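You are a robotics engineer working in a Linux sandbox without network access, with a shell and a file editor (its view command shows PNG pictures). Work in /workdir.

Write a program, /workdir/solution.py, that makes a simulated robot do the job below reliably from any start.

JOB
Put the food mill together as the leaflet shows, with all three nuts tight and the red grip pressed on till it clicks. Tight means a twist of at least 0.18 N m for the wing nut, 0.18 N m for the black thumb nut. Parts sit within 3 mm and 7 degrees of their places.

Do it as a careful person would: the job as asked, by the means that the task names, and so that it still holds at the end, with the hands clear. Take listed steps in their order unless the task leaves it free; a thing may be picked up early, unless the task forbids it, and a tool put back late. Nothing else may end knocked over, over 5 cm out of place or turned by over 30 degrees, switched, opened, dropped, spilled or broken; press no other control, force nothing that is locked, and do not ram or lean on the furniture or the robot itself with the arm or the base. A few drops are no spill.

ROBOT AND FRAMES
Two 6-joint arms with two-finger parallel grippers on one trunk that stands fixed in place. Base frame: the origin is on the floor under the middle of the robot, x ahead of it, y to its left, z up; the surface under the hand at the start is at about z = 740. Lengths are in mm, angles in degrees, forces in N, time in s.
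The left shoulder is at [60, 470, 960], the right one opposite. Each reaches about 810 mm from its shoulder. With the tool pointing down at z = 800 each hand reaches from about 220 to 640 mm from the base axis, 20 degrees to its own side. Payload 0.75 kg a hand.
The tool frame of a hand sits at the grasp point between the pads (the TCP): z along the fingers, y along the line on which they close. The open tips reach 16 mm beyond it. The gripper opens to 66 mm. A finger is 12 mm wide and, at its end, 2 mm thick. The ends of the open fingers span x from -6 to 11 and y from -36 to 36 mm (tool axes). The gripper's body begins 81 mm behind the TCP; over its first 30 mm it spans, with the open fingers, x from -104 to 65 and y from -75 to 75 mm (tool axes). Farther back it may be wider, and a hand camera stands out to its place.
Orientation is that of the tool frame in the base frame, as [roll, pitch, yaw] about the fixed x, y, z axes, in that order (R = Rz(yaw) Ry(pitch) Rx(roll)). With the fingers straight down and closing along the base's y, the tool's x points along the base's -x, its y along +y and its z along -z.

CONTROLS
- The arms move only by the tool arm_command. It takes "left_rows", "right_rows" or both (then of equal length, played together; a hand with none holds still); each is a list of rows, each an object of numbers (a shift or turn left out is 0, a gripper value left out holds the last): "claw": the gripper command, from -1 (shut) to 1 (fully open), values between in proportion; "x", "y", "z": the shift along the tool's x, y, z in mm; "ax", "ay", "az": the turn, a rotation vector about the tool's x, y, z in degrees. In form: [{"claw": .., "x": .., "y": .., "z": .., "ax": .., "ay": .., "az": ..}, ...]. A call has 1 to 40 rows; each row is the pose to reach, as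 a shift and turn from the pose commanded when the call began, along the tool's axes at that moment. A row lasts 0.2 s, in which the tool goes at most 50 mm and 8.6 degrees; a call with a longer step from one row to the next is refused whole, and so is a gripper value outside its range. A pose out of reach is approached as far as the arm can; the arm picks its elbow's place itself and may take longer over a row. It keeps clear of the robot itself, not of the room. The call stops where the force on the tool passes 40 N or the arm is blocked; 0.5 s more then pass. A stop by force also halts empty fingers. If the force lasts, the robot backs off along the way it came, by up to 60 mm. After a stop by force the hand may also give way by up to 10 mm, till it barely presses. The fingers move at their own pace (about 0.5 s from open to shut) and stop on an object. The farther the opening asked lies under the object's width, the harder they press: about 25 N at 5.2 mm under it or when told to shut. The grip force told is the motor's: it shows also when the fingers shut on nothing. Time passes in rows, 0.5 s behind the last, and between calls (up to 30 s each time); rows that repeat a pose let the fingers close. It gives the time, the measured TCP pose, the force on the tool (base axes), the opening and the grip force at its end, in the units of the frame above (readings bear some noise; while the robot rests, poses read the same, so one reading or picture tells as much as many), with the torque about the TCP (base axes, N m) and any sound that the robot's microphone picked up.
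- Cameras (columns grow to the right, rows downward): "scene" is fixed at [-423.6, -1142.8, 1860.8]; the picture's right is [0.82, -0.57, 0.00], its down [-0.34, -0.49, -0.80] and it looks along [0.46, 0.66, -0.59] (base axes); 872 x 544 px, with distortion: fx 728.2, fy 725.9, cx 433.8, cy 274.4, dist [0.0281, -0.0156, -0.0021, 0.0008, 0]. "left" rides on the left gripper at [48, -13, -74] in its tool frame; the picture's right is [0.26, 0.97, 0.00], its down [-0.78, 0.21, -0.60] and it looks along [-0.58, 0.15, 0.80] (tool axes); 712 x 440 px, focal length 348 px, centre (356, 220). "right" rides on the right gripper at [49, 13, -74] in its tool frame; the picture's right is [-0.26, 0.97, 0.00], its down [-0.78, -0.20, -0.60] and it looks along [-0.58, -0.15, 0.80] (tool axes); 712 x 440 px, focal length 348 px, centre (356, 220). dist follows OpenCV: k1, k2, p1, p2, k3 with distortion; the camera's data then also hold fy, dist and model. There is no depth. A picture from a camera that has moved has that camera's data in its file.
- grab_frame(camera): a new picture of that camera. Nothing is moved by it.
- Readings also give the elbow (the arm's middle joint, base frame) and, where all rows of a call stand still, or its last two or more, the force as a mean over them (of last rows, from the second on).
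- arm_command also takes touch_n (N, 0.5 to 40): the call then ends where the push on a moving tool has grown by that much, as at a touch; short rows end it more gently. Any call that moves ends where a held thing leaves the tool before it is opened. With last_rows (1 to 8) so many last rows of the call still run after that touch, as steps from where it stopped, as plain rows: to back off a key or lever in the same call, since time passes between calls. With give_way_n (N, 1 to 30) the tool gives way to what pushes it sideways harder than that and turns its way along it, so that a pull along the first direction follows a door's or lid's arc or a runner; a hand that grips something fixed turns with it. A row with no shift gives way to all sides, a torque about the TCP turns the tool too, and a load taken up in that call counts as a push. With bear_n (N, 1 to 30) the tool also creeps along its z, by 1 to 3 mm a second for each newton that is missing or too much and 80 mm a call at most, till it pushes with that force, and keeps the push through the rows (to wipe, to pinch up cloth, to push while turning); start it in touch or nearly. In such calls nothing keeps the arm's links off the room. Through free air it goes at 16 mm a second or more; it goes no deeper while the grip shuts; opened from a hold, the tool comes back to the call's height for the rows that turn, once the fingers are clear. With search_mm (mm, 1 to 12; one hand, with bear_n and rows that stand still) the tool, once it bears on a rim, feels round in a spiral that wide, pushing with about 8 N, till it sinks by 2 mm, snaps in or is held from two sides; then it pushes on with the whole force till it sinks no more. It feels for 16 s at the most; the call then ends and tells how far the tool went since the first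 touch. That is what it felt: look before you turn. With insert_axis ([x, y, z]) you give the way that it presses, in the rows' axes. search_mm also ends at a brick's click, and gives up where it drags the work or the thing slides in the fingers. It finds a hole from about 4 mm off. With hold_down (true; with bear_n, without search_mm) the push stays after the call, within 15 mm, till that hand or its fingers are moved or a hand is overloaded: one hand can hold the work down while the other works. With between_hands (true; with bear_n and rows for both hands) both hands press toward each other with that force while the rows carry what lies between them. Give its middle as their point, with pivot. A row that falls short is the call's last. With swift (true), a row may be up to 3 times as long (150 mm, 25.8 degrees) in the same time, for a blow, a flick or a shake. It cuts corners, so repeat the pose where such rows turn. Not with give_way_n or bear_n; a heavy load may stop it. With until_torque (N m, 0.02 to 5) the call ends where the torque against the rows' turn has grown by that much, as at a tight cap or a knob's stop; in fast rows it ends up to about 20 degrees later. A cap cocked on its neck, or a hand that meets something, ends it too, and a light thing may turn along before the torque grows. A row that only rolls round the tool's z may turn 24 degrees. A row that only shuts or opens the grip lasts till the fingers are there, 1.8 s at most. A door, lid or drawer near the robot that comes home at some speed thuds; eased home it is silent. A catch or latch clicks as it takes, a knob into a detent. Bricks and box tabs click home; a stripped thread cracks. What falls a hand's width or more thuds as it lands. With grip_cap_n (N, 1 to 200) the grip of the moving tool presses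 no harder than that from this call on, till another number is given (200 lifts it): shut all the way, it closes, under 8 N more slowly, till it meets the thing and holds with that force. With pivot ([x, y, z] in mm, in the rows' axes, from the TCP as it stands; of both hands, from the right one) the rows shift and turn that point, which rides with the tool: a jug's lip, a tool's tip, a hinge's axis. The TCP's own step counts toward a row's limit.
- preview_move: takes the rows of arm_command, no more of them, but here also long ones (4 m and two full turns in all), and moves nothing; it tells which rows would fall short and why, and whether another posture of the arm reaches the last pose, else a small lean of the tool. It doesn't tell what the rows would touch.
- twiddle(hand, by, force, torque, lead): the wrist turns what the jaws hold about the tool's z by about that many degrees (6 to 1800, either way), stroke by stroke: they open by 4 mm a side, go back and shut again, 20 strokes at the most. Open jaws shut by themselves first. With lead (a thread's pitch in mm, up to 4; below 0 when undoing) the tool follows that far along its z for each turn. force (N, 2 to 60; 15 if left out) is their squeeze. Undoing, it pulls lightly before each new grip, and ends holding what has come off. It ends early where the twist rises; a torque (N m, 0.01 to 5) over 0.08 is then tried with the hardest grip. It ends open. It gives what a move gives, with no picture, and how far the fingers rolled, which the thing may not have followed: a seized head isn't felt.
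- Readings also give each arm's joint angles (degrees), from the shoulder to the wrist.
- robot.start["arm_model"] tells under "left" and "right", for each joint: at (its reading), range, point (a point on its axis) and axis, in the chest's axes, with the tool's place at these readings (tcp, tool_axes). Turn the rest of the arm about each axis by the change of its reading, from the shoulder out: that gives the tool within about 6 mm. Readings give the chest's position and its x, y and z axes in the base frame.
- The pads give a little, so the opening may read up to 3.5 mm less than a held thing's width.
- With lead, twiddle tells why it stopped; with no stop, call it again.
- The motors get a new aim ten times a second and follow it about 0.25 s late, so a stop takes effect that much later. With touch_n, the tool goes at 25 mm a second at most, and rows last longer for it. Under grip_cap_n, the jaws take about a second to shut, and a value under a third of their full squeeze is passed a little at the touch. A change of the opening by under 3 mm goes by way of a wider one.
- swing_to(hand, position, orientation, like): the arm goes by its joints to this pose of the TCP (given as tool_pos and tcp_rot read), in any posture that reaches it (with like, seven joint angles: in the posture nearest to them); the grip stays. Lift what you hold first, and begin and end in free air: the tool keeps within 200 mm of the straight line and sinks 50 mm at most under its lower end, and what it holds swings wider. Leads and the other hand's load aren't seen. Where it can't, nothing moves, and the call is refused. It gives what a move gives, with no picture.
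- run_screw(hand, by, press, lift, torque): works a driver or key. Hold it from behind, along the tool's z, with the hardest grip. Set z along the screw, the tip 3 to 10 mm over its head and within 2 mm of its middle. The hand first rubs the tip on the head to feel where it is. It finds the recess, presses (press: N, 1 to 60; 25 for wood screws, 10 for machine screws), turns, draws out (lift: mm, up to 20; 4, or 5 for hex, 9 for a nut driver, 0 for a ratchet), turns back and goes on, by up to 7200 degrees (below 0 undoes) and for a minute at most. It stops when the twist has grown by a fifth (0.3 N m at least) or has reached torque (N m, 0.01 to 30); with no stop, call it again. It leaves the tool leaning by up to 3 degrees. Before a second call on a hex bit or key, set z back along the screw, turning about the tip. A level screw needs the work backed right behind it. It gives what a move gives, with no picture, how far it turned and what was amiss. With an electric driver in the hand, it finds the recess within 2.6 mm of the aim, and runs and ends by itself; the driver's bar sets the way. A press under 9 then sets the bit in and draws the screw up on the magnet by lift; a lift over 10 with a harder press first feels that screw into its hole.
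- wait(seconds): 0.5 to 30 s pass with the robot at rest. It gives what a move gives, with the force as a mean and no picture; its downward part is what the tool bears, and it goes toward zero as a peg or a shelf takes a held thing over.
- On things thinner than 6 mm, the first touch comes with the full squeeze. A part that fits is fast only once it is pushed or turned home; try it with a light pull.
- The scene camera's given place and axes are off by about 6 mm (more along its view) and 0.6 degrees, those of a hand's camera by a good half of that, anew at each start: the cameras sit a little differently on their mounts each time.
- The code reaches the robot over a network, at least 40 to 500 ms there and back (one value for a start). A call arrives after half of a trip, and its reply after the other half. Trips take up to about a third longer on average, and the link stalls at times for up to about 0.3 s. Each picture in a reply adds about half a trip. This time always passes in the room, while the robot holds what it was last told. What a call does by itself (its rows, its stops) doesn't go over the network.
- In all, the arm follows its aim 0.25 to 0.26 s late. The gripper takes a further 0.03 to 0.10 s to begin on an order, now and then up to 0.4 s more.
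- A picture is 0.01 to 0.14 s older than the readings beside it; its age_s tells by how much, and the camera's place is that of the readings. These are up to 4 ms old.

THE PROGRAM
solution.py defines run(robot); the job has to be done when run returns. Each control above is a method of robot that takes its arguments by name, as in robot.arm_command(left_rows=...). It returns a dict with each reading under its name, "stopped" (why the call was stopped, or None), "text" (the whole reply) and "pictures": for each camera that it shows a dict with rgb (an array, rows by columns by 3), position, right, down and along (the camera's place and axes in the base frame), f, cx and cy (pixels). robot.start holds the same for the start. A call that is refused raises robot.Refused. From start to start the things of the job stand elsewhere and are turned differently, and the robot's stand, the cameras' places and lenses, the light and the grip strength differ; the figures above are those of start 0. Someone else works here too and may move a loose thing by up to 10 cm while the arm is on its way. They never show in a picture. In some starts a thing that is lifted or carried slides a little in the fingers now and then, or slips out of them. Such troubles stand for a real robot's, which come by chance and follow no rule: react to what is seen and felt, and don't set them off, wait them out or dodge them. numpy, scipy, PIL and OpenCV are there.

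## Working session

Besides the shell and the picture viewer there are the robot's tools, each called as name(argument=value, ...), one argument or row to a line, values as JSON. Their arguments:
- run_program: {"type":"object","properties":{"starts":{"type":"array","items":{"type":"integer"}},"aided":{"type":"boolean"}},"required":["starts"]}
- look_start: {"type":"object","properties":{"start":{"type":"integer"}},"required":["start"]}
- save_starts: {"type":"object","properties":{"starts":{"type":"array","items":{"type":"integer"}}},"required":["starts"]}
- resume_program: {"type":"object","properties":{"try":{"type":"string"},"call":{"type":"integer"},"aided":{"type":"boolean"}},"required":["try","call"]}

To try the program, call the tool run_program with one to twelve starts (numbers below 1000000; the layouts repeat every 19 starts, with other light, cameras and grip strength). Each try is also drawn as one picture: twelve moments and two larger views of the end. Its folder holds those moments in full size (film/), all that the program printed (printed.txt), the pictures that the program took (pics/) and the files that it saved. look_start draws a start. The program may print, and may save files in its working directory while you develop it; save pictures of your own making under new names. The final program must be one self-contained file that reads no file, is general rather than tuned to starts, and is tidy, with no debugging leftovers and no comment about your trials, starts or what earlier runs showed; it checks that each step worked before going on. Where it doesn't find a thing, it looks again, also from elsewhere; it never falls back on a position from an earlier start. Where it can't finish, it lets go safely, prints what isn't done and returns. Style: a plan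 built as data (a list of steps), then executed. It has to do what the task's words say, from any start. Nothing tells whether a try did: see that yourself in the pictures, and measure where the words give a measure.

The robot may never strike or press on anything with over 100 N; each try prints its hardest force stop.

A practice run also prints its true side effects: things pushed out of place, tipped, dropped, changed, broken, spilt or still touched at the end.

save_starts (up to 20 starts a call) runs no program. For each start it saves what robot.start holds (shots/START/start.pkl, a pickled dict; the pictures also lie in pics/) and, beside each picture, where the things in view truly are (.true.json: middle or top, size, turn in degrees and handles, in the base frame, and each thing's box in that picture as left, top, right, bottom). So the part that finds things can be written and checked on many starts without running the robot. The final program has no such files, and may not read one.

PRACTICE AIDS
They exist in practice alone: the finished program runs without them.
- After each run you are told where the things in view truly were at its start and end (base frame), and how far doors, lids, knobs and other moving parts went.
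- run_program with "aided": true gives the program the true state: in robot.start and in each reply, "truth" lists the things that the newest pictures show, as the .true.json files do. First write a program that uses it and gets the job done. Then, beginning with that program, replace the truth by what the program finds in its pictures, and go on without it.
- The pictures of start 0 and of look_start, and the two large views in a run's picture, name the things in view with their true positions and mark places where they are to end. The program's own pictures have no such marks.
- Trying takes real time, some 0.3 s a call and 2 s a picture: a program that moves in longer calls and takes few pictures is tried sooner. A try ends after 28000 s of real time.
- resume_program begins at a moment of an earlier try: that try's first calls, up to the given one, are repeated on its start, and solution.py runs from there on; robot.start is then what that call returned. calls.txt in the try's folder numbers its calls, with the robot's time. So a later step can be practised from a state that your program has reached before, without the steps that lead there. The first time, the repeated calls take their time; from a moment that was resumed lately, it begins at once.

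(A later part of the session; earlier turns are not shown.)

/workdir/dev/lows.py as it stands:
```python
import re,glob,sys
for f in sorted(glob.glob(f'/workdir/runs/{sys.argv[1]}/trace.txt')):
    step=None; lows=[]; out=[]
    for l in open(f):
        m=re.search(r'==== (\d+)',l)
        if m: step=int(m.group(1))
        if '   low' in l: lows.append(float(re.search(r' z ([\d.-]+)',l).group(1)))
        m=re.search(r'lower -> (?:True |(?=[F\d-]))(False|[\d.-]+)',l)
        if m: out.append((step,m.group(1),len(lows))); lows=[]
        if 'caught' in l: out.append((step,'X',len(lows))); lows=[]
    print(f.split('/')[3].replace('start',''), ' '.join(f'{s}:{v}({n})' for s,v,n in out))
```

```bash
cd /workdir && cat src/e_survey.py src/f_parts.py
```

```text
# ---------------------------------------------------------------- calibration

@dataclass(eq=False)
class Thing:
    name: str
    kind: str
    pose: np.ndarray = None       # in the base frame; None while it is not found or is in a hand
    last_seen: np.ndarray = None
    fitted: bool = False          # whether it has its place in the mill

    @property
    def shape(self):
        return SHAPES[self.kind]

    @property
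    def middle(self):
        return apply(self.pose, self.shape.middle)


VIEW_DOUBT = spread(0.3, 0.07)
STANDING_DOUBT = spread((100, 100, 0.1), (0.03, 0.03, 30))


def stood(pose):
    return frame((*pose[:2, 3], TABLE_Z)) @ turn(Z, heading(pose[:3, 0]))


def scenery(things, but=()):
    return [(thing.shape, thing.pose) for thing in things if thing.pose is not None and thing not in but]


def fit_mount(arm, views):
    """Shifts the camera on its mount till the fingers' contour lies round what is dark in all these views."""
    bright = np.percentile([view.rgb.max(2) for view in views], 80, axis=0).astype(np.uint8)
    dark = cv2.threshold(bright, 0, 1, cv2.THRESH_BINARY_INV | cv2.THRESH_OTSU)[1]
    for patch in cv2.findContours(dark, cv2.RETR_EXTERNAL, cv2.CHAIN_APPROX_SIMPLE)[0]:
        cv2.fillConvexPoly(dark, cv2.convexHull(patch), 1)
    outside = cv2.distanceTransform(1 - dark, cv2.DIST_L2, 5) - cv2.distanceTransform(dark, cv2.DIST_L2, 5)
    view = views[0]
    contour = np.vstack([view.outline(*finger, past_fingers=False).points for finger in fingers(view.tool, view.opening)])

    def misses(step):
        return np.r_[sampled(outside, view.project(contour - view.tool[:3, :3] @ step)[None])[0], step / 5]

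    arm.errors[18:21] += least_squares(misses, np.zeros(3), lambda step: np.transpose(
        [misses(step + axis / 2) - misses(step - axis / 2) for axis in np.eye(3)]), loss="soft_l1").x
    for view in views:
        view.place()


def calibrate(arms, views, things, reaches, by_colour=False):
    """Fits the arms' errors and the poses of things that stand on the table to all views at once.

    Returns how well each thing was matched.
    """
    doubts = [ARM_DOUBT] * len(arms) + [STANDING_DOUBT] * len(things) + [VIEW_DOUBT] * len(views)
    ends = np.cumsum([len(doubt) for doubt in doubts])
    slots = {owner: slice(end - len(doubt), end) for owner, doubt, end in zip([*arms, *things, *views], doubts, ends)}
    weights = np.concatenate(doubts) ** -2.0
    for reach in reaches:
        offsets = ([arm.errors for arm in arms] + [difference(thing.pose, stood(thing.pose)) for thing in things]
                   + [view.slack for view in views])
        normal, pull = np.diag(weights), -weights * np.concatenate(offsets)
        tallies = {thing: np.zeros(2) for thing in things}
        for view in views:
            hand, tool = fingers(view.tool, view.opening), view.tool[:3, 3]
            targets = [(None, *finger, [other]) for finger, other in zip(hand, hand[::-1])]
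            targets += [(thing, thing.shape, thing.pose, scenery(things, but=[thing])) for thing in things]
            for thing, shape, pose, cover in targets:
                outline, middle = view.outline(shape, pose, cover, past_fingers=thing is not None), apply(pose, shape.middle)
                rows = np.zeros((6, len(weights)))
                rows[:, slots[view.arm]][:, -6:] = -lever(middle - view.eye) @ np.kron(np.eye(2), view.tool[:3, :3])
                if thing is None:
                    matrix, vector, _ = view.measure(outline, middle, min(reach, 3))
                else:
                    matrix, vector, counts = view.measure(outline, middle, reach, by_colour)
                    tallies[thing] += counts
                    rows[:, slots[thing]] = lever(middle - pose[:3, 3])
                    rows[:, slots[view]] = -lever(middle - tool)
                    rows[:, slots[view.arm]] -= lever(middle - tool) @ view.arm.tool_slopes(view.joints)
                blur = np.linalg.inv(np.eye(6) + matrix * np.r_[[0.12] * 3, [0.15 / shape.radius] * 3] ** 2)
                normal += rows.T @ blur @ matrix @ rows
                pull += rows.T @ blur @ vector
        change = np.linalg.solve(normal, pull)
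        for arm in arms:
            arm.errors = arm.errors + change[slots[arm]]
        for thing in things:
            thing.pose = nudged(thing.pose, change[slots[thing]])
        for view in views:
            view.slack = view.slack + change[slots[view]]
            view.place()
    return [share(tally) for tally in tallies.values()]


# ---------------------------------------------------------------- finding things

CELL = 4.0
CELLS = np.stack(np.meshgrid(np.arange(180, 900, CELL), np.arange(-660, 660, CELL), indexing="ij"), -1)


def over_cells(z):
    return np.dstack([CELLS, np.broadcast_to(z, CELLS.shape[:2])])


def at_cells(values, points):
    index = np.rint((points[..., :2] - CELLS[0, 0]) / CELL).astype(int).clip(0, np.array(values.shape) - 1)
    return values[index[..., 0], index[..., 1]]


def distance_from(marked):
    return CELL * cv2.distanceTransform(np.uint8(~marked), cv2.DIST_L2, 5)


def painted(bodies, values):
    """Over the CELLS: the value of the last of these convex bodies that stands over each."""
    image = np.zeros(CELLS.shape[:2], np.float32)
    for corners, value in zip(bodies, values):
        cv2.fillConvexPoly(image, cv2.convexHull(np.int32(np.rint((corners[:, 1::-1] - CELLS[0, 0, ::-1]) / CELL))), value)
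    return image


def footprint(things):
    return painted([apply(pose, shape.corners) for shape, pose in things], [1] * len(things)) > 0


def heights(things):
    solids = sorted((apply(pose, solid.corners) for shape, pose in things for solid in shape.solids), key=lambda c: c[:, 2].max())
    return painted(solids, [corners[:, 2].max() for corners in solids]).clip(TABLE_Z)


def guess_board(views, side):
    """The place on this side where a board covers most blue and least wood."""
    cells = over_cells(TABLE_Z + BOARD_TOP)
    votes = sum(sampled(np.float32(view.grounds[1] - 0.5 * view.grounds[0]), view.project(cells)) * view.shows(cells) for view in views)
    offsets, found = np.mgrid[-50:51, -50:51].transpose(1, 2, 0) * CELL, []
    for yaw in range(0, 180, 6):
        inside = (abs(offsets @ turn(Z, yaw)[:2, :2]) < (105, 155)).all(-1)
        scores = cv2.filter2D(votes, -1, np.float32(inside), borderType=cv2.BORDER_CONSTANT) * (CELLS[..., 1] * side > 0)
        found.append((scores.max(), yaw, *CELLS.reshape(-1, 2)[scores.argmax()]))
    _, yaw, x, y = max(found)
    return frame((x, y, TABLE_Z)) @ turn(Z, yaw)


RIM = Shape(lines=[closed(ring(radius, RIM_Z, 64)) for radius in (93.3, 98)], masses=[lathe((20, 50), (20, 60))], spacing=5)
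ON_TABLE = spread((20, 20, 0.7), (0.15, 0.15, 10))


def showing(views, point, count, others=()):
    """The views that show what lies round this point, the nearest first."""
    around = point + grid(15, 15)
    views = [view for view in views if (view.shows(around) & ~hidden(around, view.eye, others)).mean() > 0.7]
    return sorted(views, key=lambda view: np.linalg.norm(view.eye - point))[:count]


def find_hopper(views, near, half):
    """The rim gives its place, the red handle its rough heading, and the fittings round the rim the fine one."""
    pose, = scan(views, RIM, [frame((*near, TABLE_Z))], grid(half, 5), 5, 1)
    pose = align(views, RIM, pose, ON_TABLE, 4).pose
    handle = np.linspace((125, 0, 108), (165, 0, 108), 5)
    handles = np.array([apply(pose @ turn(Z, yaw), handle) for yaw in range(0, 360, 2)])
    red = sum((sampled(np.float32(view.red), view.project(handles)) * view.shows(handles)).sum(1) for view in views)
    return fit_hopper(views, pose @ turn(Z, 2 * np.convolve(np.tile(red, 3), np.ones(5), "same")[180:360].argmax()), 4)


def fit_hopper(views, pose, within, others=()):
    shape, doubt = SHAPES["hopper"], spread((3 * within, 3 * within, 0.7), (0.2, 0.2, 1.5))
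    first = align(views, shape, stood(pose), doubt, within, others)
    turned, = scan(views, FITTINGS, [first.pose @ turn(Z, yaw) for yaw in np.arange(-8, 8.1, 0.8)], np.zeros((1, 3)), 1.5, 1, others)
    second = align(views, shape, stood(turned), doubt, 1.2, others)
    return second if second.share > first.share + 0.004 else first


def find_leaflet(views, others):
    poses = [frame((700, 0, TABLE_Z)) @ turn(Z, yaw) for yaw in range(-15, 16, 3)]
    shifts = grid(300, 8)
    found = scan(views, SHAPES["leaflet"], poses, shifts[abs(shifts[:, 0]) < 150], 8, 3, others)
    return max((align(views, SHAPES["leaflet"], pose, ON_TABLE, 8, others) for pose in found), key=lambda fit: fit.share * fit.length)


def ground(points, boards):
    """The height of the table, or of a board, under each point."""
    on_board = sum((abs(apply(inverse(pose), points)[..., :2]) < (105, 155)).all(-1) for _, pose in boards)
    return TABLE_Z + BOARD_TOP * (on_board > 0)


def clutter(views, boards, others):
    """Over the CELLS: how well the views agree that something lies there, and whether any shows it."""
    cells = over_cells(ground(over_cells(TABLE_Z), boards) + 5)
    odds, total = np.zeros((2, *CELLS.shape[:2]))
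    for view in views:
        (brightness, warmth, _), on_board = cv2.split(view.colours()), view.silhouette(boards)
        odd = view.red.copy()
        for area, bare, way in zip((~on_board, on_board), view.grounds, (-1, 1)):
            if (area & bare).sum() > 300:
                odd |= area & ((way * (warmth - np.median(warmth[area & bare])) > 0.27)
                               | (brightness < np.median(brightness[area & bare]) - 0.8))
        edge = grown(on_board, 3) & ~grown(on_board, -5)
        seen = 1 - (grown(view.silhouette(others), 3) | edge & ~grown(grown(odd, -2), 2))
        weight = view.shows(cells) * 1e7 / np.linalg.norm(cells - view.eye, axis=-1) ** 3
        odds += weight * sampled(np.float32(grown(odd, 1) * seen), view.project(cells))
        total += weight * sampled(np.float32(seen), view.project(cells))
    return odds / (total + 0.05), total > 0.1


def table_top(bare, leaflet):
    """The CELLS of the table, but for those under and behind the leaflet."""
    rows, columns = (np.flatnonzero(bare.sum(axis) * CELL > 150) for axis in (1, 0))
    top = np.zeros(bare.shape, bool)
    top[rows[0] + 1:rows[-1], columns[0] + 2:columns[-1] - 1] = True
    local = apply(inverse(leaflet), over_cells(TABLE_Z))
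    return top & ((local[..., 0] < -4) | (abs(local[..., 1]) > 235))


# ---------------------------------------------------------------- the parts

Hold = namedtuple("Hold", "height width yaw step")
Kind = namedtuple("Kind", "period colour footprint tips_up rests holds")

# period: the turn about its axis after which a part looks the same (0: any).  footprint: in mm2.
# tips_up: from how far over it falls back upright.  rests: the ways it can lie, as (tilt, spin about its axis).
# holds: where on its axis the fingers take it, how wide it is there, and from which sides (yaw, then every step).
KINDS = {
    "disc": Kind(0, "steel", 7800, 12, [(0, 0)], [Hold(11, 13.8, 0, 15)]),
    "paddle": Kind(360, "steel", 6000, 24, [(0, 0)] + [(115, spin) for spin in range(0, 360, 60)],
                   [Hold(62, 11.6, 0, 15), Hold(73, 11.6, 0, 15)]),
    "bar": Kind(180, "steel", 5400, 24, [(0, 0)], [Hold(3.9, 22.2, 0, 180)]),
    "crank": Kind(360, "steel", 1600, 36, [(0, 0), (90, 0), (90, 180), (90, 90), (172, 90)],
                  [Hold(7, 19.8, 0, 180), Hold(12.5, 19.8, 90, 180), Hold(15.5, 19.8, 90, 180)]),
    "grip": Kind(0, "red", 550, 12, [(0, 0), (80, 0), (180, 0)], [Hold(27, 27, 0, 15)]),
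    "sleeve": Kind(0, "black", 480, 12, [(0, 0), (90, 0)], [Hold(31, 21.6, 0, 15), Hold(21, 21.6, 0, 15)]),
    "thumb nut": Kind(0, "black", 600, 36, [(0, 0), (92, 0), (180, 0)], [Hold(7.5, 25.5, 0, 15)]),
    "wing nut": Kind(180, "steel", 220, 36, [(0, 0), (121, 0), (90, 25), (90, -25), (45, 90), (180, 0)],
                     [Hold(4.5, 13.8, 0, 180), Hold(10, 31.4, 90, 180), Hold(7, 13.8, 0, 180), Hold(13, 31.4, 90, 180),
                      Hold(11, 30.6, 65, 180), Hold(11, 30.6, 115, 180)]),
}
LYING = spread((20, 20, 2), (6, 6, 20))
FOUND = 0.42


def laid(shape, pose, place, boards):
    """The pose with the shape's middle over that place, let down on what lies under it."""
    pose = frame(np.r_[place[:2] - apply(pose, shape.middle)[:2], 0]) @ pose
    points = apply(pose, shape.cloud)
    return shift(z=(ground(points, boards) - points[:, 2]).max()) @ pose


def rested(views, shape, fit, boards, others):
    """The pose of a fit, put right by the way in which the shape comes to rest, as far as the views agree."""
    middle = apply(fit.pose, shape.middle)
    arms = apply(fit.pose, shape.cloud) - middle
    axes = np.c_[np.linalg.svd(arms[:, :2], full_matrices=False)[2], [0, 0]]
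    axes /= [[np.sqrt((np.cross(axis, arms) ** 2).sum(1).mean())] for axis in axes]
    steps = grid(3.61, 0.2)[:, :2]
    poses = np.array([laid(shape, frame(axes=rotation(step @ axes)) @ fit.pose, middle, boards) for step in steps])
    rises = carried(poses, shape.middle[None])[:, 0, 2] - middle[2]
    best = (rises + 0.05 * (steps ** 2).sum(1)).argmin()
    calm = align(views, shape, shift(z=-rises[best]) @ poses[best], spread(3, (0.003, 0.003, 3)), 1.5, others)
    drop = (laid(shape, calm.pose, apply(calm.pose, shape.middle), boards) - calm.pose)[2, 3]
    return shift(z=drop / 2) @ calm.pose if calm.share > 0.8 * fit.share and abs(drop) < 6 else fit.pose


def lies(kind, place, boards):
    """The poses in which a part may lie at that place: at rest, or leaning off the edge of a board."""
    shape, period, rests = SHAPES[kind], KINDS[kind].period, KINDS[kind].rests
    step = int(np.clip(250 / shape.radius, 3, 15))
    poses = [turn(Z, yaw) @ turn(X, slant) @ turn(Z, spin) for slant, spin in rests
             for yaw in range(0, 360 if slant % 180 else max(period, 1), max(step, 10) if slant else step)]
    for _, board in boards:
        local = apply(inverse(board), [*place[:2], TABLE_Z])[:2]
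        beyond = abs(local) - (105, 155)
        for way in np.flatnonzero((abs(beyond) < 0.7 * shape.radius + 5) & (beyond.max() < shape.radius)):
            edge = np.cross(Z, board[:3, way] * np.sign(local[way]))
            poses += [turn(edge, lean) @ turn(Z, yaw) for lean in (11, 22, 34, 46) if lean * shape.radius < 1700
                      for yaw in range(0, max(period, 1), max(step, 10))]
    return [laid(shape, pose, place, boards) for pose in poses]


def has_colour(views, kind, pose):
    red, light = [], []
    for view in views:
        inside = view.silhouette([(SHAPES[kind], pose)]) & ~view.masked
        red.append(view.red[inside])
        light.append(view.rgb[inside].max(1) / np.percentile(view.rgb[::8, ::8].max(2), 75))
    red, light = np.concatenate([[0], *red]).mean(), np.median(np.concatenate([[0.4], *light]))
    return {"red": red > 0.5, "black": light < 0.47, "steel": red < 0.3 and light > 0.32}[KINDS[kind].colour]


def least_share(kind):
    """How much of a part's outline has to be found; less where its colour tells it from the table."""
    return FOUND if KINDS[kind].colour == "steel" else 0.35


def likeliest(fits):
    """The best fit; where there is little between them, one that stands upright."""
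    return max(fits, key=lambda fit: fit.share + 0.05 * (tilt(fit.pose) < 6))


def fit_part(views, kind, cells, boards, others):
    """The best fit of a part whose middle lies over one of these cells; None if it has the wrong colour."""
    shape, place = SHAPES[kind], np.r_[cells.mean(0), TABLE_Z + 10]
    views = showing(views, place, 4, others)
    if len(views) < 2:
        return None
    step = CELL if shape.radius > 30 else CELL / 2
    places = np.unique(np.round((cells[:, None] + grid(CELL, step)[:, :2]).reshape(-1, 2) / step), axis=0) * step
    places = places[np.linalg.norm(places - place[:2], axis=1) < max(30, np.ptp(cells, axis=0).max() / 2 - 0.3 * shape.radius)]
    found = scan(views[:3], shape, lies(kind, place, boards), np.c_[places - place[:2], 0 * places[:, 0]], step, None, others)
    by_tilt = {round(tilt(pose)): pose for pose in found[::-1]}
    found = [pose for pose in found if by_tilt[round(tilt(pose))] is pose]
    found = found[:1] + [laid(shape, pose, apply(pose, shape.middle), boards) for pose in found[:3] + [by_tilt[0]]]
    fit = likeliest([align(views, shape, pose, LYING, step, others) for pose in found])
    return fit if has_colour(views, kind, fit.pose) else None


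def patches(marked, smallest):
    count, labels = cv2.connectedComponents(np.uint8(marked))
    return [CELLS[labels == label] for label in range(1, count) if (labels == label).sum() * CELL ** 2 >= smallest]


def find_part(views, kind, marked, boards, others):
    """The best fit of a part among the marked CELLS, or None."""
    area, best = KINDS[kind].footprint, None
    for cells in sorted(patches(marked, 0.3 * area), key=lambda cells: abs(np.log(len(cells) * CELL ** 2 / area))):
        fit = fit_part(views, kind, cells, boards, others)
        if fit and fit.share > (best.share if best else least_share(kind)):
            best = fit
        if best and best.share > 0.6:
            break
    return best
```

run_program(
  starts=[121,115,123,133,134,135,137,139,141,143,146,150],
  aided=true,
)

```text
start 121: the program ran to its end; ended at 1482 s after 742 calls; force stops 0; side effects: none; picture: runs/036_start121/film.png
truly, at the start (base frame, mm): food mill hopper middle [510.0, 104.0, 806.0], turned -89.0 degrees; sieve disc middle [388.0, 413.0, 758.0], turned -172.0 degrees; mill paddle middle [642.0, 383.0, 800.0], turned 144.0 degrees; spacer sleeve middle [553.0, 460.0, 770.0], turned -65.0 degrees; bridge bar middle [474.0, -310.0, 750.0], turned -68.0 degrees; mill crank middle [369.0, -86.0, 761.0], turned -160.0 degrees; wing nut middle [600.0, -248.0, 757.0], turned -144.0 degrees; wing nut middle [634.0, -205.0, 757.0], turned 170.0 degrees; black thumb nut middle [621.0, -69.0, 754.0], turned 161.0 degrees; red crank grip middle [334.0, -200.0, 768.0], turned -24.0 degrees; blue drying board middle [492.0, -163.0, 744.0], turned -100.0 degrees; blue drying board middle [520.0, 371.0, 753.0], turned -92.0 degrees
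truly, at the end (base frame, mm): food mill hopper middle [435.0, 45.0, 806.0], turned -90.0 degrees; sieve disc middle [396.0, 46.0, 794.0], turned 108.0 degrees; mill paddle middle [397.0, 45.0, 838.0], turned -144.0 degrees; spacer sleeve middle [396.0, 45.0, 830.0], turned 5.0 degrees; bridge bar middle [397.0, 45.0, 856.0], turned 90.0 degrees; mill crank middle [419.0, 19.0, 875.0], turned -49.0 degrees; wing nut middle [396.0, -61.0, 868.0], turned -176.0 degrees; wing nut middle [397.0, 151.0, 868.0], turned -142.0 degrees; black thumb nut middle [397.0, 44.0, 887.0], turned -113.0 degrees; red crank grip middle [442.0, -7.0, 890.0], turned -63.0 degrees; blue drying board middle [520.0, 371.0, 753.0], turned -92.0 degrees
lay the disc in the hopper: the mill was not where it had been
screw on the second wing nut: the right hand has no free way
DONE 742 calls 1482 s, cpu 164

start 115: the program ran to its end; ended at 1312 s after 632 calls; force stops 0; side effects: none; picture: runs/036_start115/film.png
truly, at the start (base frame, mm): food mill hopper middle [483.0, 18.0, 806.0], turned -86.0 degrees; sieve disc middle [318.0, 280.0, 758.0], turned 105.0 degrees; mill paddle middle [602.0, 234.0, 800.0], turned -50.0 degrees; spacer sleeve middle [426.0, 401.0, 751.0], turned 2.0 degrees; bridge bar middle [488.0, -478.0, 744.0], turned -4.0 degrees; mill crank middle [312.0, -192.0, 761.0], turned -151.0 degrees; wing nut middle [494.0, -152.0, 752.0], turned 91.0 degrees; wing nut middle [492.0, -255.0, 757.0], turned 166.0 degrees; black thumb nut middle [280.0, -54.0, 748.0], turned 17.0 degrees; red crank grip middle [436.0, -267.0, 768.0], turned 95.0 degrees; blue drying board middle [456.0, 270.0, 753.0], turned -90.0 degrees; blue drying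 board middle [463.0, -266.0, 744.0], turned -88.0 degrees
truly, at the end (base frame, mm): food mill hopper middle [436.0, 31.0, 806.0], turned -92.0 degrees; sieve disc middle [398.0, 32.0, 794.0], turned 84.0 degrees; mill paddle middle [398.0, 32.0, 838.0], turned -4.0 degrees; spacer sleeve middle [397.0, 32.0, 830.0], turned 7.0 degrees; bridge bar middle [398.0, 32.0, 856.0], turned -92.0 degrees; mill crank middle [364.0, 31.0, 876.0], turned -179.0 degrees; wing nut middle [402.0, 138.0, 868.0], turned 17.0 degrees; wing nut middle [394.0, -73.0, 868.0], turned 162.0 degrees; black thumb nut middle [397.0, 32.0, 886.0], turned -23.0 degrees; red crank grip middle [329.0, 30.0, 891.0], turned 128.0 degrees; blue drying board middle [456.0, 270.0, 753.0], turned -90.0 degrees; blue drying board middle [460.0, -265.0, 744.0], turned -88.0 degrees
DONE 632 calls 1312 s, cpu 126

start 123: the program ran to its end; ended at 1661 s after 860 calls; force stops 0; side effects: none; picture: runs/036_start123/film.png
truly, at the start (base frame, mm): food mill hopper middle [516.0, 95.0, 806.0], turned -87.0 degrees; sieve disc middle [412.0, 327.0, 758.0], turned 32.0 degrees; mill paddle middle [609.0, 418.0, 800.0], turned 113.0 degrees; bridge bar middle [579.0, -299.0, 751.0], turned -119.0 degrees; mill crank middle [694.0, -147.0, 758.0], turned 12.0 degrees; wing nut middle [619.0, -129.0, 757.0], turned 123.0 degrees; wing nut middle [558.0, -84.0, 757.0], turned -97.0 degrees; black thumb nut middle [322.0, -147.0, 748.0], turned 49.0 degrees; red crank grip middle [475.0, -352.0, 759.0], turned -131.0 degrees; blue drying board middle [514.0, -158.0, 744.0], turned -92.0 degrees; blue drying board middle [531.0, 360.0, 753.0], turned -84.0 degrees
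truly, at the end (base frame, mm): food mill hopper middle [439.0, 60.0, 806.0], turned -86.0 degrees; mill paddle middle [400.0, 58.0, 838.0], turned 67.0 degrees; spacer sleeve middle [401.0, 58.0, 830.0], turned 96.0 degrees; bridge bar middle [401.0, 57.0, 856.0], turned -86.0 degrees; mill crank middle [491.0, 11.0, 749.0], turned -52.0 degrees; wing nut middle [408.0, -48.0, 868.0], turned 115.0 degrees; wing nut middle [393.0, 163.0, 868.0], turned -144.0 degrees; black thumb nut middle [322.0, -147.0, 748.0], turned 49.0 degrees; red crank grip middle [475.0, -352.0, 759.0], turned -131.0 degrees; blue drying board middle [531.0, 360.0, 753.0], turned -84.0 degrees
set the crank on the square: something slipped out of the right hand
set the crank on the square: the crank is not to be seen
set the crank on the square: the crank is not to be seen
set the crank on the square: the crank is not to be seen
set the crank on the square: the crank is not to be seen
set the crank on the square: the crank is not to be seen
set the crank on the square: the crank is not to be seen
set the crank on the square: the crank is not to be seen
NOT DONE: set the crank on the square

start 133: the program ran to its end; ended at 1420 s after 591 calls; force stops 0; side effects: none; picture: runs/036_start133/film.png
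truly, at the start (base frame, mm): food mill hopper middle [420.0, 100.0, 806.0], turned -93.0 degrees; sieve disc middle [290.0, 323.0, 758.0], turned 27.0 degrees; mill paddle middle [465.0, 413.0, 800.0], turned 11.0 degrees; spacer sleeve middle [352.0, 427.0, 770.0], turned 28.0 degrees; bridge bar middle [334.0, -300.0, 751.0], turned -55.0 degrees; mill crank middle [332.0, -114.0, 761.0], turned 148.0 degrees; wing nut middle [564.0, -270.0, 749.0], turned 145.0 degrees; black thumb nut middle [452.0, -165.0, 757.0], turned 29.0 degrees; red crank grip middle [537.0, -69.0, 768.0], turned 115.0 degrees; blue drying board middle [398.0, -163.0, 744.0], turned -89.0 degrees; blue drying board middle [406.0, 370.0, 753.0], turned -90.0 degrees
truly, at the end (base frame, mm): food mill hopper middle [421.0, 102.0, 806.0], turned -95.0 degrees; sieve disc middle [381.0, 105.0, 794.0], turned 6.0 degrees; mill paddle middle [381.0, 105.0, 838.0], turned -71.0 degrees; spacer sleeve middle [380.0, 105.0, 830.0], turned -15.0 degrees; bridge bar middle [382.0, 106.0, 856.0], turned 85.0 degrees; mill crank middle [350.0, 91.0, 876.0], turned -155.0 degrees; wing nut middle [373.0, 0.0, 868.0], turned 125.0 degrees; wing nut middle [391.0, 211.0, 868.0], turned 9.0 degrees; black thumb nut middle [381.0, 105.0, 886.0], turned -150.0 degrees; red crank grip middle [319.0, 77.0, 891.0], turned 147.0 degrees; blue drying board middle [406.0, 370.0, 753.0], turned -90.0 degrees
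DONE 591 calls 1420 s, cpu 118

start 134: the program ran to its end; ended at 1272 s after 608 calls; force stops 0; side effects: none; picture: runs/036_start134/film.png
truly, at the start (base frame, mm): food mill hopper middle [483.0, 18.0, 806.0], turned -86.0 degrees; sieve disc middle [318.0, 280.0, 758.0], turned 105.0 degrees; mill paddle middle [602.0, 234.0, 800.0], turned -50.0 degrees; spacer sleeve middle [426.0, 401.0, 751.0], turned 2.0 degrees; bridge bar middle [488.0, -478.0, 744.0], turned -4.0 degrees; mill crank middle [312.0, -192.0, 761.0], turned -151.0 degrees; wing nut middle [494.0, -152.0, 752.0], turned 91.0 degrees; wing nut middle [492.0, -255.0, 757.0], turned 166.0 degrees; black thumb nut middle [280.0, -54.0, 748.0], turned 17.0 degrees; red crank grip middle [436.0, -267.0, 768.0], turned 95.0 degrees; blue drying board middle [463.0, -266.0, 744.0], turned -88.0 degrees; blue drying board middle [456.0, 270.0, 753.0], turned -90.0 degrees
truly, at the end (base frame, mm): food mill hopper middle [438.0, 29.0, 806.0], turned -93.0 degrees; sieve disc middle [399.0, 29.0, 794.0], turned 89.0 degrees; mill paddle middle [399.0, 29.0, 838.0], turned -4.0 degrees; spacer sleeve middle [398.0, 29.0, 830.0], turned -10.0 degrees; bridge bar middle [399.0, 30.0, 856.0], turned -93.0 degrees; mill crank middle [365.0, 28.0, 876.0], turned -178.0 degrees; wing nut middle [404.0, 137.0, 868.0], turned -13.0 degrees; wing nut middle [394.0, -75.0, 868.0], turned -178.0 degrees; black thumb nut middle [398.0, 29.0, 886.0], turned 4.0 degrees; red crank grip middle [330.0, 27.0, 891.0], turned 125.0 degrees; blue drying board middle [456.0, 270.0, 753.0], turned -90.0 degrees; blue drying board middle [460.0, -264.0, 744.0], turned -89.0 degrees
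DONE 608 calls 1272 s, cpu 130

start 135: the program ran to its end; ended at 1424 s after 691 calls; force stops 0; side effects: none; picture: runs/036_start135/film.png
truly, at the start (base frame, mm): food mill hopper middle [400.0, 34.0, 806.0], turned 88.0 degrees; sieve disc middle [363.0, 384.0, 758.0], turned -118.0 degrees; mill paddle middle [538.0, 241.0, 800.0], turned 93.0 degrees; spacer sleeve middle [598.0, 75.0, 761.0], turned -167.0 degrees; bridge bar middle [486.0, -397.0, 744.0], turned 18.0 degrees; mill crank middle [418.0, -290.0, 761.0], turned 3.0 degrees; wing nut middle [431.0, -91.0, 746.0], turned 173.0 degrees; wing nut middle [368.0, -150.0, 757.0], turned 99.0 degrees; black thumb nut middle [375.0, -207.0, 757.0], turned 10.0 degrees; red crank grip middle [314.0, -307.0, 768.0], turned -173.0 degrees; blue drying board middle [448.0, -216.0, 744.0], turned -92.0 degrees
truly, at the end (base frame, mm): food mill hopper middle [336.0, 59.0, 806.0], turned 88.0 degrees; sieve disc middle [374.0, 58.0, 794.0], turned -163.0 degrees; mill paddle middle [375.0, 58.0, 838.0], turned 117.0 degrees; spacer sleeve middle [375.0, 58.0, 830.0], turned 2.0 degrees; bridge bar middle [375.0, 58.0, 856.0], turned -92.0 degrees; mill crank middle [393.0, 29.0, 876.0], turned -58.0 degrees; wing nut middle [371.0, -48.0, 868.0], turned -175.0 degrees; wing nut middle [378.0, 164.0, 868.0], turned 34.0 degrees; black thumb nut middle [375.0, 57.0, 887.0], turned -61.0 degrees; red crank grip middle [411.0, -1.0, 890.0], turned 145.0 degrees; blue drying board middle [491.0, 321.0, 753.0], turned -79.0 degrees
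find the parts: the hopper was not made out
DONE 691 calls 1424 s, cpu 143

start 137: the program ran to its end; ended at 1366 s after 653 calls; force stops 0; side effects: none; picture: runs/036_start137/film.png
truly, at the start (base frame, mm): food mill hopper middle [521.0, 122.0, 806.0], turned 91.0 degrees; sieve disc middle [627.0, 444.0, 758.0], turned 107.0 degrees; mill paddle middle [481.0, 505.0, 793.0], turned -147.0 degrees; spacer sleeve middle [341.0, 267.0, 761.0], turned -11.0 degrees; bridge bar middle [519.0, -231.0, 753.0], turned -1.0 degrees; mill crank middle [509.0, -56.0, 761.0], turned -100.0 degrees; wing nut middle [394.0, -322.0, 748.0], turned 10.0 degrees; wing nut middle [601.0, -132.0, 757.0], turned -137.0 degrees; black thumb nut middle [578.0, -276.0, 754.0], turned -93.0 degrees; red crank grip middle [517.0, -327.0, 759.0], turned 37.0 degrees; blue drying board middle [520.0, -161.0, 744.0], turned -91.0 degrees
truly, at the end (base frame, mm): food mill hopper middle [377.0, 49.0, 806.0], turned 89.0 degrees; sieve disc middle [416.0, 50.0, 794.0], turned 47.0 degrees; mill paddle middle [416.0, 49.0, 838.0], turned 132.0 degrees; spacer sleeve middle [416.0, 48.0, 830.0], turned -5.0 degrees; bridge bar middle [416.0, 49.0, 856.0], turned 89.0 degrees; mill crank middle [393.0, 24.0, 876.0], turned -133.0 degrees; wing nut middle [418.0, 155.0, 868.0], turned -68.0 degrees; wing nut middle [414.0, -57.0, 868.0], turned 155.0 degrees; black thumb nut middle [415.0, 48.0, 887.0], turned -148.0 degrees; red crank grip middle [369.0, -2.0, 890.0], turned 88.0 degrees; blue drying board middle [535.0, 369.0, 753.0], turned -92.0 degrees
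DONE 653 calls 1366 s, cpu 120

start 139: the program ran to its end; ended at 1218 s after 598 calls; force stops 0; side effects: none; picture: runs/036_start139/film.png
truly, at the start (base frame, mm): food mill hopper middle [409.0, 0.0, 806.0], turned 94.0 degrees; sieve disc middle [340.0, 241.0, 758.0], turned 90.0 degrees; mill paddle middle [390.0, 465.0, 791.0], turned -67.0 degrees; spacer sleeve middle [345.0, 319.0, 770.0], turned 145.0 degrees; bridge bar middle [635.0, -336.0, 751.0], turned -160.0 degrees; mill crank middle [612.0, -196.0, 761.0], turned -26.0 degrees; wing nut middle [296.0, -152.0, 746.0], turned 31.0 degrees; wing nut middle [341.0, -430.0, 748.0], turned -112.0 degrees; black thumb nut middle [463.0, -204.0, 757.0], turned 36.0 degrees; red crank grip middle [606.0, -87.0, 759.0], turned -152.0 degrees; blue drying board middle [456.0, -270.0, 744.0], turned -90.0 degrees; blue drying board middle [496.0, 264.0, 753.0], turned -90.0 degrees
truly, at the end (base frame, mm): food mill hopper middle [351.0, 13.0, 806.0], turned 101.0 degrees; sieve disc middle [389.0, 20.0, 794.0], turned 78.0 degrees; mill paddle middle [389.0, 20.0, 838.0], turned -13.0 degrees; spacer sleeve middle [389.0, 20.0, 830.0], turned -140.0 degrees; bridge bar middle [389.0, 21.0, 856.0], turned -79.0 degrees; mill crank middle [355.0, 25.0, 876.0], turned 172.0 degrees; wing nut middle [409.0, -84.0, 868.0], turned -32.0 degrees; wing nut middle [369.0, 125.0, 868.0], turned 58.0 degrees; black thumb nut middle [388.0, 21.0, 887.0], turned -156.0 degrees; red crank grip middle [320.0, 30.0, 890.0], turned -114.0 degrees; blue drying board middle [456.0, -270.0, 744.0], turned -90.0 degrees
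DONE 598 calls 1218 s, cpu 130

start 141: the program ran to its end; ended at 1343 s after 583 calls; force stops 0; side effects: none; picture: runs/036_start141/film.png
truly, at the start (base frame, mm): food mill hopper middle [476.0, 0.0, 806.0], turned -90.0 degrees; sieve disc middle [448.0, 216.0, 758.0], turned -79.0 degrees; mill paddle middle [355.0, 384.0, 792.0], turned -149.0 degrees; spacer sleeve middle [486.0, 338.0, 770.0], turned -85.0 degrees; bridge bar middle [406.0, -408.0, 749.0], turned 15.0 degrees; mill crank middle [291.0, -189.0, 759.0], turned -64.0 degrees; wing nut middle [296.0, -103.0, 748.0], turned -7.0 degrees; wing nut middle [507.0, -143.0, 748.0], turned -169.0 degrees; black thumb nut middle [650.0, -215.0, 748.0], turned 160.0 degrees; red crank grip middle [601.0, -333.0, 768.0], turned 167.0 degrees; blue drying board middle [456.0, -270.0, 744.0], turned -90.0 degrees; blue drying board middle [467.0, 265.0, 753.0], turned -82.0 degrees
truly, at the end (base frame, mm): food mill hopper middle [409.0, 28.0, 806.0], turned -96.0 degrees; sieve disc middle [370.0, 33.0, 794.0], turned -116.0 degrees; mill paddle middle [370.0, 33.0, 838.0], turned -151.0 degrees; spacer sleeve middle [371.0, 33.0, 830.0], turned -89.0 degrees; bridge bar middle [371.0, 33.0, 856.0], turned -96.0 degrees; mill crank middle [389.0, 5.0, 876.0], turned -56.0 degrees; wing nut middle [359.0, -73.0, 868.0], turned -67.0 degrees; wing nut middle [382.0, 138.0, 868.0], turned 118.0 degrees; black thumb nut middle [371.0, 33.0, 886.0], turned -51.0 degrees; red crank grip middle [408.0, -24.0, 891.0], turned -162.0 degrees; blue drying board middle [456.0, -270.0, 744.0], turned -90.0 degrees; blue drying board middle [467.0, 265.0, 753.0], turned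 -82.0 degrees
DONE 583 calls 1343 s, cpu 119

start 143: the program ran to its end; ended at 1461 s after 619 calls; force stops 0; side effects: none; picture: runs/036_start143/film.png
truly, at the start (base frame, mm): food mill hopper middle [511.0, 14.0, 806.0], turned -91.0 degrees; sieve disc middle [381.0, 336.0, 758.0], turned 93.0 degrees; mill paddle middle [501.0, 247.0, 800.0], turned 176.0 degrees; spacer sleeve middle [341.0, 2.0, 761.0], turned -142.0 degrees; bridge bar middle [457.0, -338.0, 753.0], turned -173.0 degrees; mill crank middle [338.0, -170.0, 757.0], turned 108.0 degrees; wing nut middle [415.0, -403.0, 748.0], turned -21.0 degrees; wing nut middle [478.0, -141.0, 748.0], turned 83.0 degrees; black thumb nut middle [497.0, -437.0, 748.0], turned 64.0 degrees; red crank grip middle [535.0, -154.0, 759.0], turned 108.0 degrees; blue drying board middle [503.0, 268.0, 753.0], turned -94.0 degrees
truly, at the end (base frame, mm): food mill hopper middle [436.0, 29.0, 806.0], turned -99.0 degrees; sieve disc middle [397.0, 35.0, 794.0], turned 53.0 degrees; mill paddle middle [396.0, 35.0, 838.0], turned 88.0 degrees; spacer sleeve middle [396.0, 35.0, 830.0], turned 99.0 degrees; bridge bar middle [397.0, 36.0, 856.0], turned 81.0 degrees; mill crank middle [363.0, 33.0, 876.0], turned -177.0 degrees; wing nut middle [414.0, 140.0, 868.0], turned -67.0 degrees; black thumb nut middle [396.0, 35.0, 886.0], turned -67.0 degrees; red crank grip middle [329.0, 31.0, 891.0], turned 143.0 degrees
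DONE 619 calls 1461 s, cpu 142

start 146: the program ran to its end; ended at 1471 s after 747 calls; force stops 0; side effects: none; picture: runs/036_start146/film.png
truly, at the start (base frame, mm): food mill hopper middle [460.0, 7.0, 806.0], turned -95.0 degrees; sieve disc middle [281.0, 225.0, 758.0], turned -69.0 degrees; mill paddle middle [376.0, 414.0, 792.0], turned -151.0 degrees; bridge bar middle [536.0, -440.0, 744.0], turned 24.0 degrees; mill crank middle [279.0, 2.0, 752.0], turned 103.0 degrees; wing nut middle [393.0, -277.0, 757.0], turned -59.0 degrees; wing nut middle [651.0, -314.0, 748.0], turned -83.0 degrees; black thumb nut middle [647.0, -256.0, 748.0], turned -58.0 degrees; red crank grip middle [270.0, -131.0, 759.0], turned 17.0 degrees; blue drying board middle [456.0, -270.0, 744.0], turned -90.0 degrees; blue drying board middle [443.0, 269.0, 753.0], turned -92.0 degrees
truly, at the end (base frame, mm): food mill hopper middle [392.0, 151.0, 806.0], turned -96.0 degrees; sieve disc middle [353.0, 157.0, 794.0], turned -74.0 degrees; mill paddle middle [354.0, 155.0, 838.0], turned -153.0 degrees; spacer sleeve middle [353.0, 156.0, 830.0], turned 173.0 degrees; bridge bar middle [354.0, 155.0, 856.0], turned 84.0 degrees; mill crank middle [372.0, 125.0, 875.0], turned -58.0 degrees; wing nut middle [342.0, 50.0, 868.0], turned 145.0 degrees; wing nut middle [364.0, 261.0, 868.0], turned -60.0 degrees; black thumb nut middle [355.0, 153.0, 887.0], turned -38.0 degrees; red crank grip middle [391.0, 96.0, 889.0], turned 48.0 degrees; blue drying board middle [439.0, 344.0, 753.0], turned -93.0 degrees; blue drying board middle [456.0, -270.0, 744.0], turned -90.0 degrees
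lay the bar over shaft and studs: the mill was not where it had been
DONE 747 calls 1471 s, cpu 146

start 150: the program ran to its end; ended at 1520 s after 645 calls; force stops 0; side effects: none; picture: runs/036_start150/film.png
truly, at the start (base frame, mm): food mill hopper middle [476.0, 50.0, 806.0], turned -90.0 degrees; sieve disc middle [453.0, 276.0, 758.0], turned -135.0 degrees; mill paddle middle [587.0, 258.0, 800.0], turned 179.0 degrees; spacer sleeve middle [321.0, 472.0, 761.0], turned -39.0 degrees; bridge bar middle [570.0, -323.0, 752.0], turned 98.0 degrees; mill crank middle [386.0, -181.0, 761.0], turned -99.0 degrees; wing nut middle [556.0, -121.0, 757.0], turned 1.0 degrees; wing nut middle [503.0, -79.0, 746.0], turned -3.0 degrees; black thumb nut middle [433.0, -115.0, 757.0], turned 20.0 degrees; red crank grip middle [474.0, -394.0, 759.0], turned -89.0 degrees; blue drying board middle [468.0, -204.0, 744.0], turned -87.0 degrees; blue drying board middle [479.0, 306.0, 753.0], turned -91.0 degrees
truly, at the end (base frame, mm): food mill hopper middle [388.0, 55.0, 806.0], turned -95.0 degrees; sieve disc middle [349.0, 59.0, 794.0], turned -167.0 degrees; mill paddle middle [350.0, 59.0, 838.0], turned -149.0 degrees; spacer sleeve middle [350.0, 59.0, 830.0], turned 4.0 degrees; bridge bar middle [350.0, 59.0, 856.0], turned -95.0 degrees; mill crank middle [370.0, 31.0, 876.0], turned -55.0 degrees; wing nut middle [359.0, 164.0, 868.0], turned 30.0 degrees; wing nut middle [340.0, -47.0, 868.0], turned -30.0 degrees; black thumb nut middle [350.0, 59.0, 886.0], turned -40.0 degrees; red crank grip middle [390.0, 3.0, 891.0], turned -25.0 degrees; blue drying board middle [479.0, 306.0, 753.0], turned -91.0 degrees
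DONE 645 calls 1520 s, cpu 147
```

```bash
cd /workdir; export OMP_NUM_THREADS=1 OPENBLAS_NUM_THREADS=1; python dev/lows.py '036*' | tail -40; python dev/ends.py '036*' | tail -30; grep -n "TROUBLE" runs/036_start123/trace.txt | head
```

```text
036_115 2:-1.3(2) 3:-1.7(3) 4:-1.0(10) 5:0.0(15) 7:-0.6(2) 8:0.1(2) 9:0.6(64) 10:-1.4(2) 11:2.4(2)
036_121 2:-0.9(2) 3:-1.4(3) 4:-0.4(11) 5:-0.2(11) 7:0.9(3) 8:0.9(3) 9:-0.8(4) 10:0.5(62) 11:1.7(2)
036_123 2:-1.4(2) 3:-1.8(3) 4:-0.5(10) 5:0.1(5) 7:1.0(3) 8:1.1(3)
036_133 2:-0.4(2) 3:-1.7(3) 4:-1.8(10) 5:0.3(9) 7:-0.0(3) 8:0.1(2) 9:-0.8(5) 10:-0.8(2) 11:3.2(2)
036_134 2:-0.8(2) 3:-1.4(3) 4:0.3(11) 5:-1.3(12) 7:0.1(2) 8:0.6(3) 9:-2.5(17) 10:0.1(2) 11:2.3(2)
036_135 2:-0.2(2) 3:-1.9(3) 4:-2.0(10) 5:-1.3(8) 7:-0.1(3) 8:-0.6(6) 9:-1.3(4) 10:-0.2(2) 11:2.2(4)
036_137 2:-0.2(2) 3:-2.6(3) 4:-1.3(10) 5:-0.2(5) 7:2.5(9) 8:0.0(3) 9:0.2(4) 10:-0.4(34) 11:5.9(5)
036_139 2:-0.4(2) 3:-1.2(3) 4:-0.9(10) 5:-0.8(5) 7:1.7(2) 8:0.2(10) 8:0.3(5) 9:-0.3(4) 10:-0.2(2) 11:3.2(3)
036_141 2:-1.3(2) 3:-1.0(3) 4:-1.5(10) 5:-1.2(22) 7:-0.3(2) 8:2.1(4) 9:-1.2(5) 10:-0.5(2) 11:2.9(2)
036_143 2:-0.1(2) 3:-0.9(3) 4:-1.8(10) 5:-1.0(5) 7:-0.5(2) 8:-0.2(3) 9:-0.2(4) 10:0.1(2) 11:2.4(2)
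036_146 2:-0.5(2) 3:-0.9(3) 4:-1.6(11) 5:0.3(22) 7:0.4(2) 8:0.2(2) 9:-0.1(12) 10:0.7(2) 11:3.1(2)
036_150 2:-1.1(2) 3:-2.2(3) 4:-1.8(11) 5:0.9(13) 7:0.1(2) 8:0.1(2) 9:-1.1(4) 10:-0.8(2) 11:2.4(2)
115 d 1.6,-0.7 p t0 c t3 z889 | d -0.7,0.4 p t0 c t0 z888 th -1.7,-0.6 | d -0.7,0.4 p t0 c t0 z888 th 0.3,0.3 g 68.4,1.2 z872
121 d -0.8,-0.9 p t0 c t3 z889 | d -0.4,-0.0 p t0 c t0 z888 th -0.4,-0.0 | d -1.0,0.4 p t1 c t1 z888 th 1.2,-0.1 g 69.2,0.4 z870
133 d -0.0,0.7 p t0 c t3 z889 | d 0.6,0.2 p t0 c t0 z888 th 0.6,0.2 | d 1.5,-0.3 p t0 c t0 z888 th 1.5,-0.3 g 69.5,-1.1 z872
134 d 0.6,0.4 p t0 c t3 z889 | d -1.6,1.1 p t0 c t0 z888 th -0.6,2.0 | d 0.4,2.0 p t0 c t0 z888 th 1.4,2.0 g 69.5,1.6 z872
135 d 0.7,0.8 p t0 c t3 z889 | d -1.5,0.1 p t0 c t0 z888 th -1.5,0.1 | d -0.7,-0.4 p t1 c t1 z888 th 0.7,-0.1 g 69.0,-0.3 z871
137 d 0.2,-0.7 p t0 c t3 z889 | d -1.4,-0.9 p t0 c t0 z888 th -1.4,-0.9 | d -1.4,-0.9 p t1 c t1 z888 th 0.7,-0.3 g 68.7,0.2 z871
139 d 1.0,0.8 p t0 c t3 z889 | d -0.9,-0.8 p t0 c t0 z888 th -0.9,-0.8 | d -0.1,0.4 p t1 c t1 z888 th 1.1,-0.5 g 69.7,0.1 z871
141 d -0.7,-0.8 p t0 c t3 z889 | d -1.9,0.7 p t0 c t0 z888 th -1.1,0.1 | d -1.1,0.1 p t0 c t0 z888 th -0.5,0.9 g 67.4,-0.3 z872
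143 d 0.5,-0.6 p t0 c t3 z889 | d -0.3,-0.9 p t0 c t0 z888 th -0.3,-0.9 | d 0.8,0.0 p t0 c t0 z888 th 1.8,-0.0 g 68.9,0.4 z872
146 d -1.1,-0.1 p t1 c t4 z889 | d -1.1,0.1 p t0 c t0 z888 th -0.2,-0.4 | d -1.9,0.6 p t2 c t2 z889 th 2.5,0.2 g 69.9,0.5 z869
150 d -1.4,-0.2 p t0 c t3 z889 | d -0.8,0.0 p t0 c t0 z888 th 0.6,0.2 | d -0.8,-0.0 p t1 c t1 z888 th -0.2,0.8 g 68.6,1.5 z872
193:[ 386  797s] TROUBLE Slipped('something slipped out of the right hand')  <command:781 <play:790 <w:2359 <follow:816 <travel:1292 <go:1305
202:[ 454  916s] TROUBLE Trouble('the crank is not to be seen')  <search:1366 <w:2359 <locate:1372 <w:2359 <choose_way:2099 <put_on:2136
211:[ 521 1039s] TROUBLE Trouble('the crank is not to be seen')  <search:1366 <w:2359 <locate:1372 <w:2359 <choose_way:2099 <put_on:2136
220:[ 589 1163s] TROUBLE Trouble('the crank is not to be seen')  <search:1366 <w:2359 <locate:1372 <w:2359 <choose_way:2099 <put_on:2136
229:[ 654 1282s] TROUBLE Trouble('the crank is not to be seen')  <search:1366 <w:2359 <locate:1372 <w:2359 <choose_way:2099 <put_on:2136
238:[ 723 1404s] TROUBLE Trouble('the crank is not to be seen')  <search:1366 <w:2359 <locate:1372 <w:2359 <choose_way:2099 <put_on:2136
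247:[ 789 1527s] TROUBLE Trouble('the crank is not to be seen')  <search:1366 <w:2359 <locate:1372 <w:2359 <choose_way:2099 <put_on:2136
256:[ 857 1646s] TROUBLE Trouble('the crank is not to be seen')  <search:1366 <w:2359 <locate:1372 <w:2359 <choose_way:2099 <put_on:2136
```

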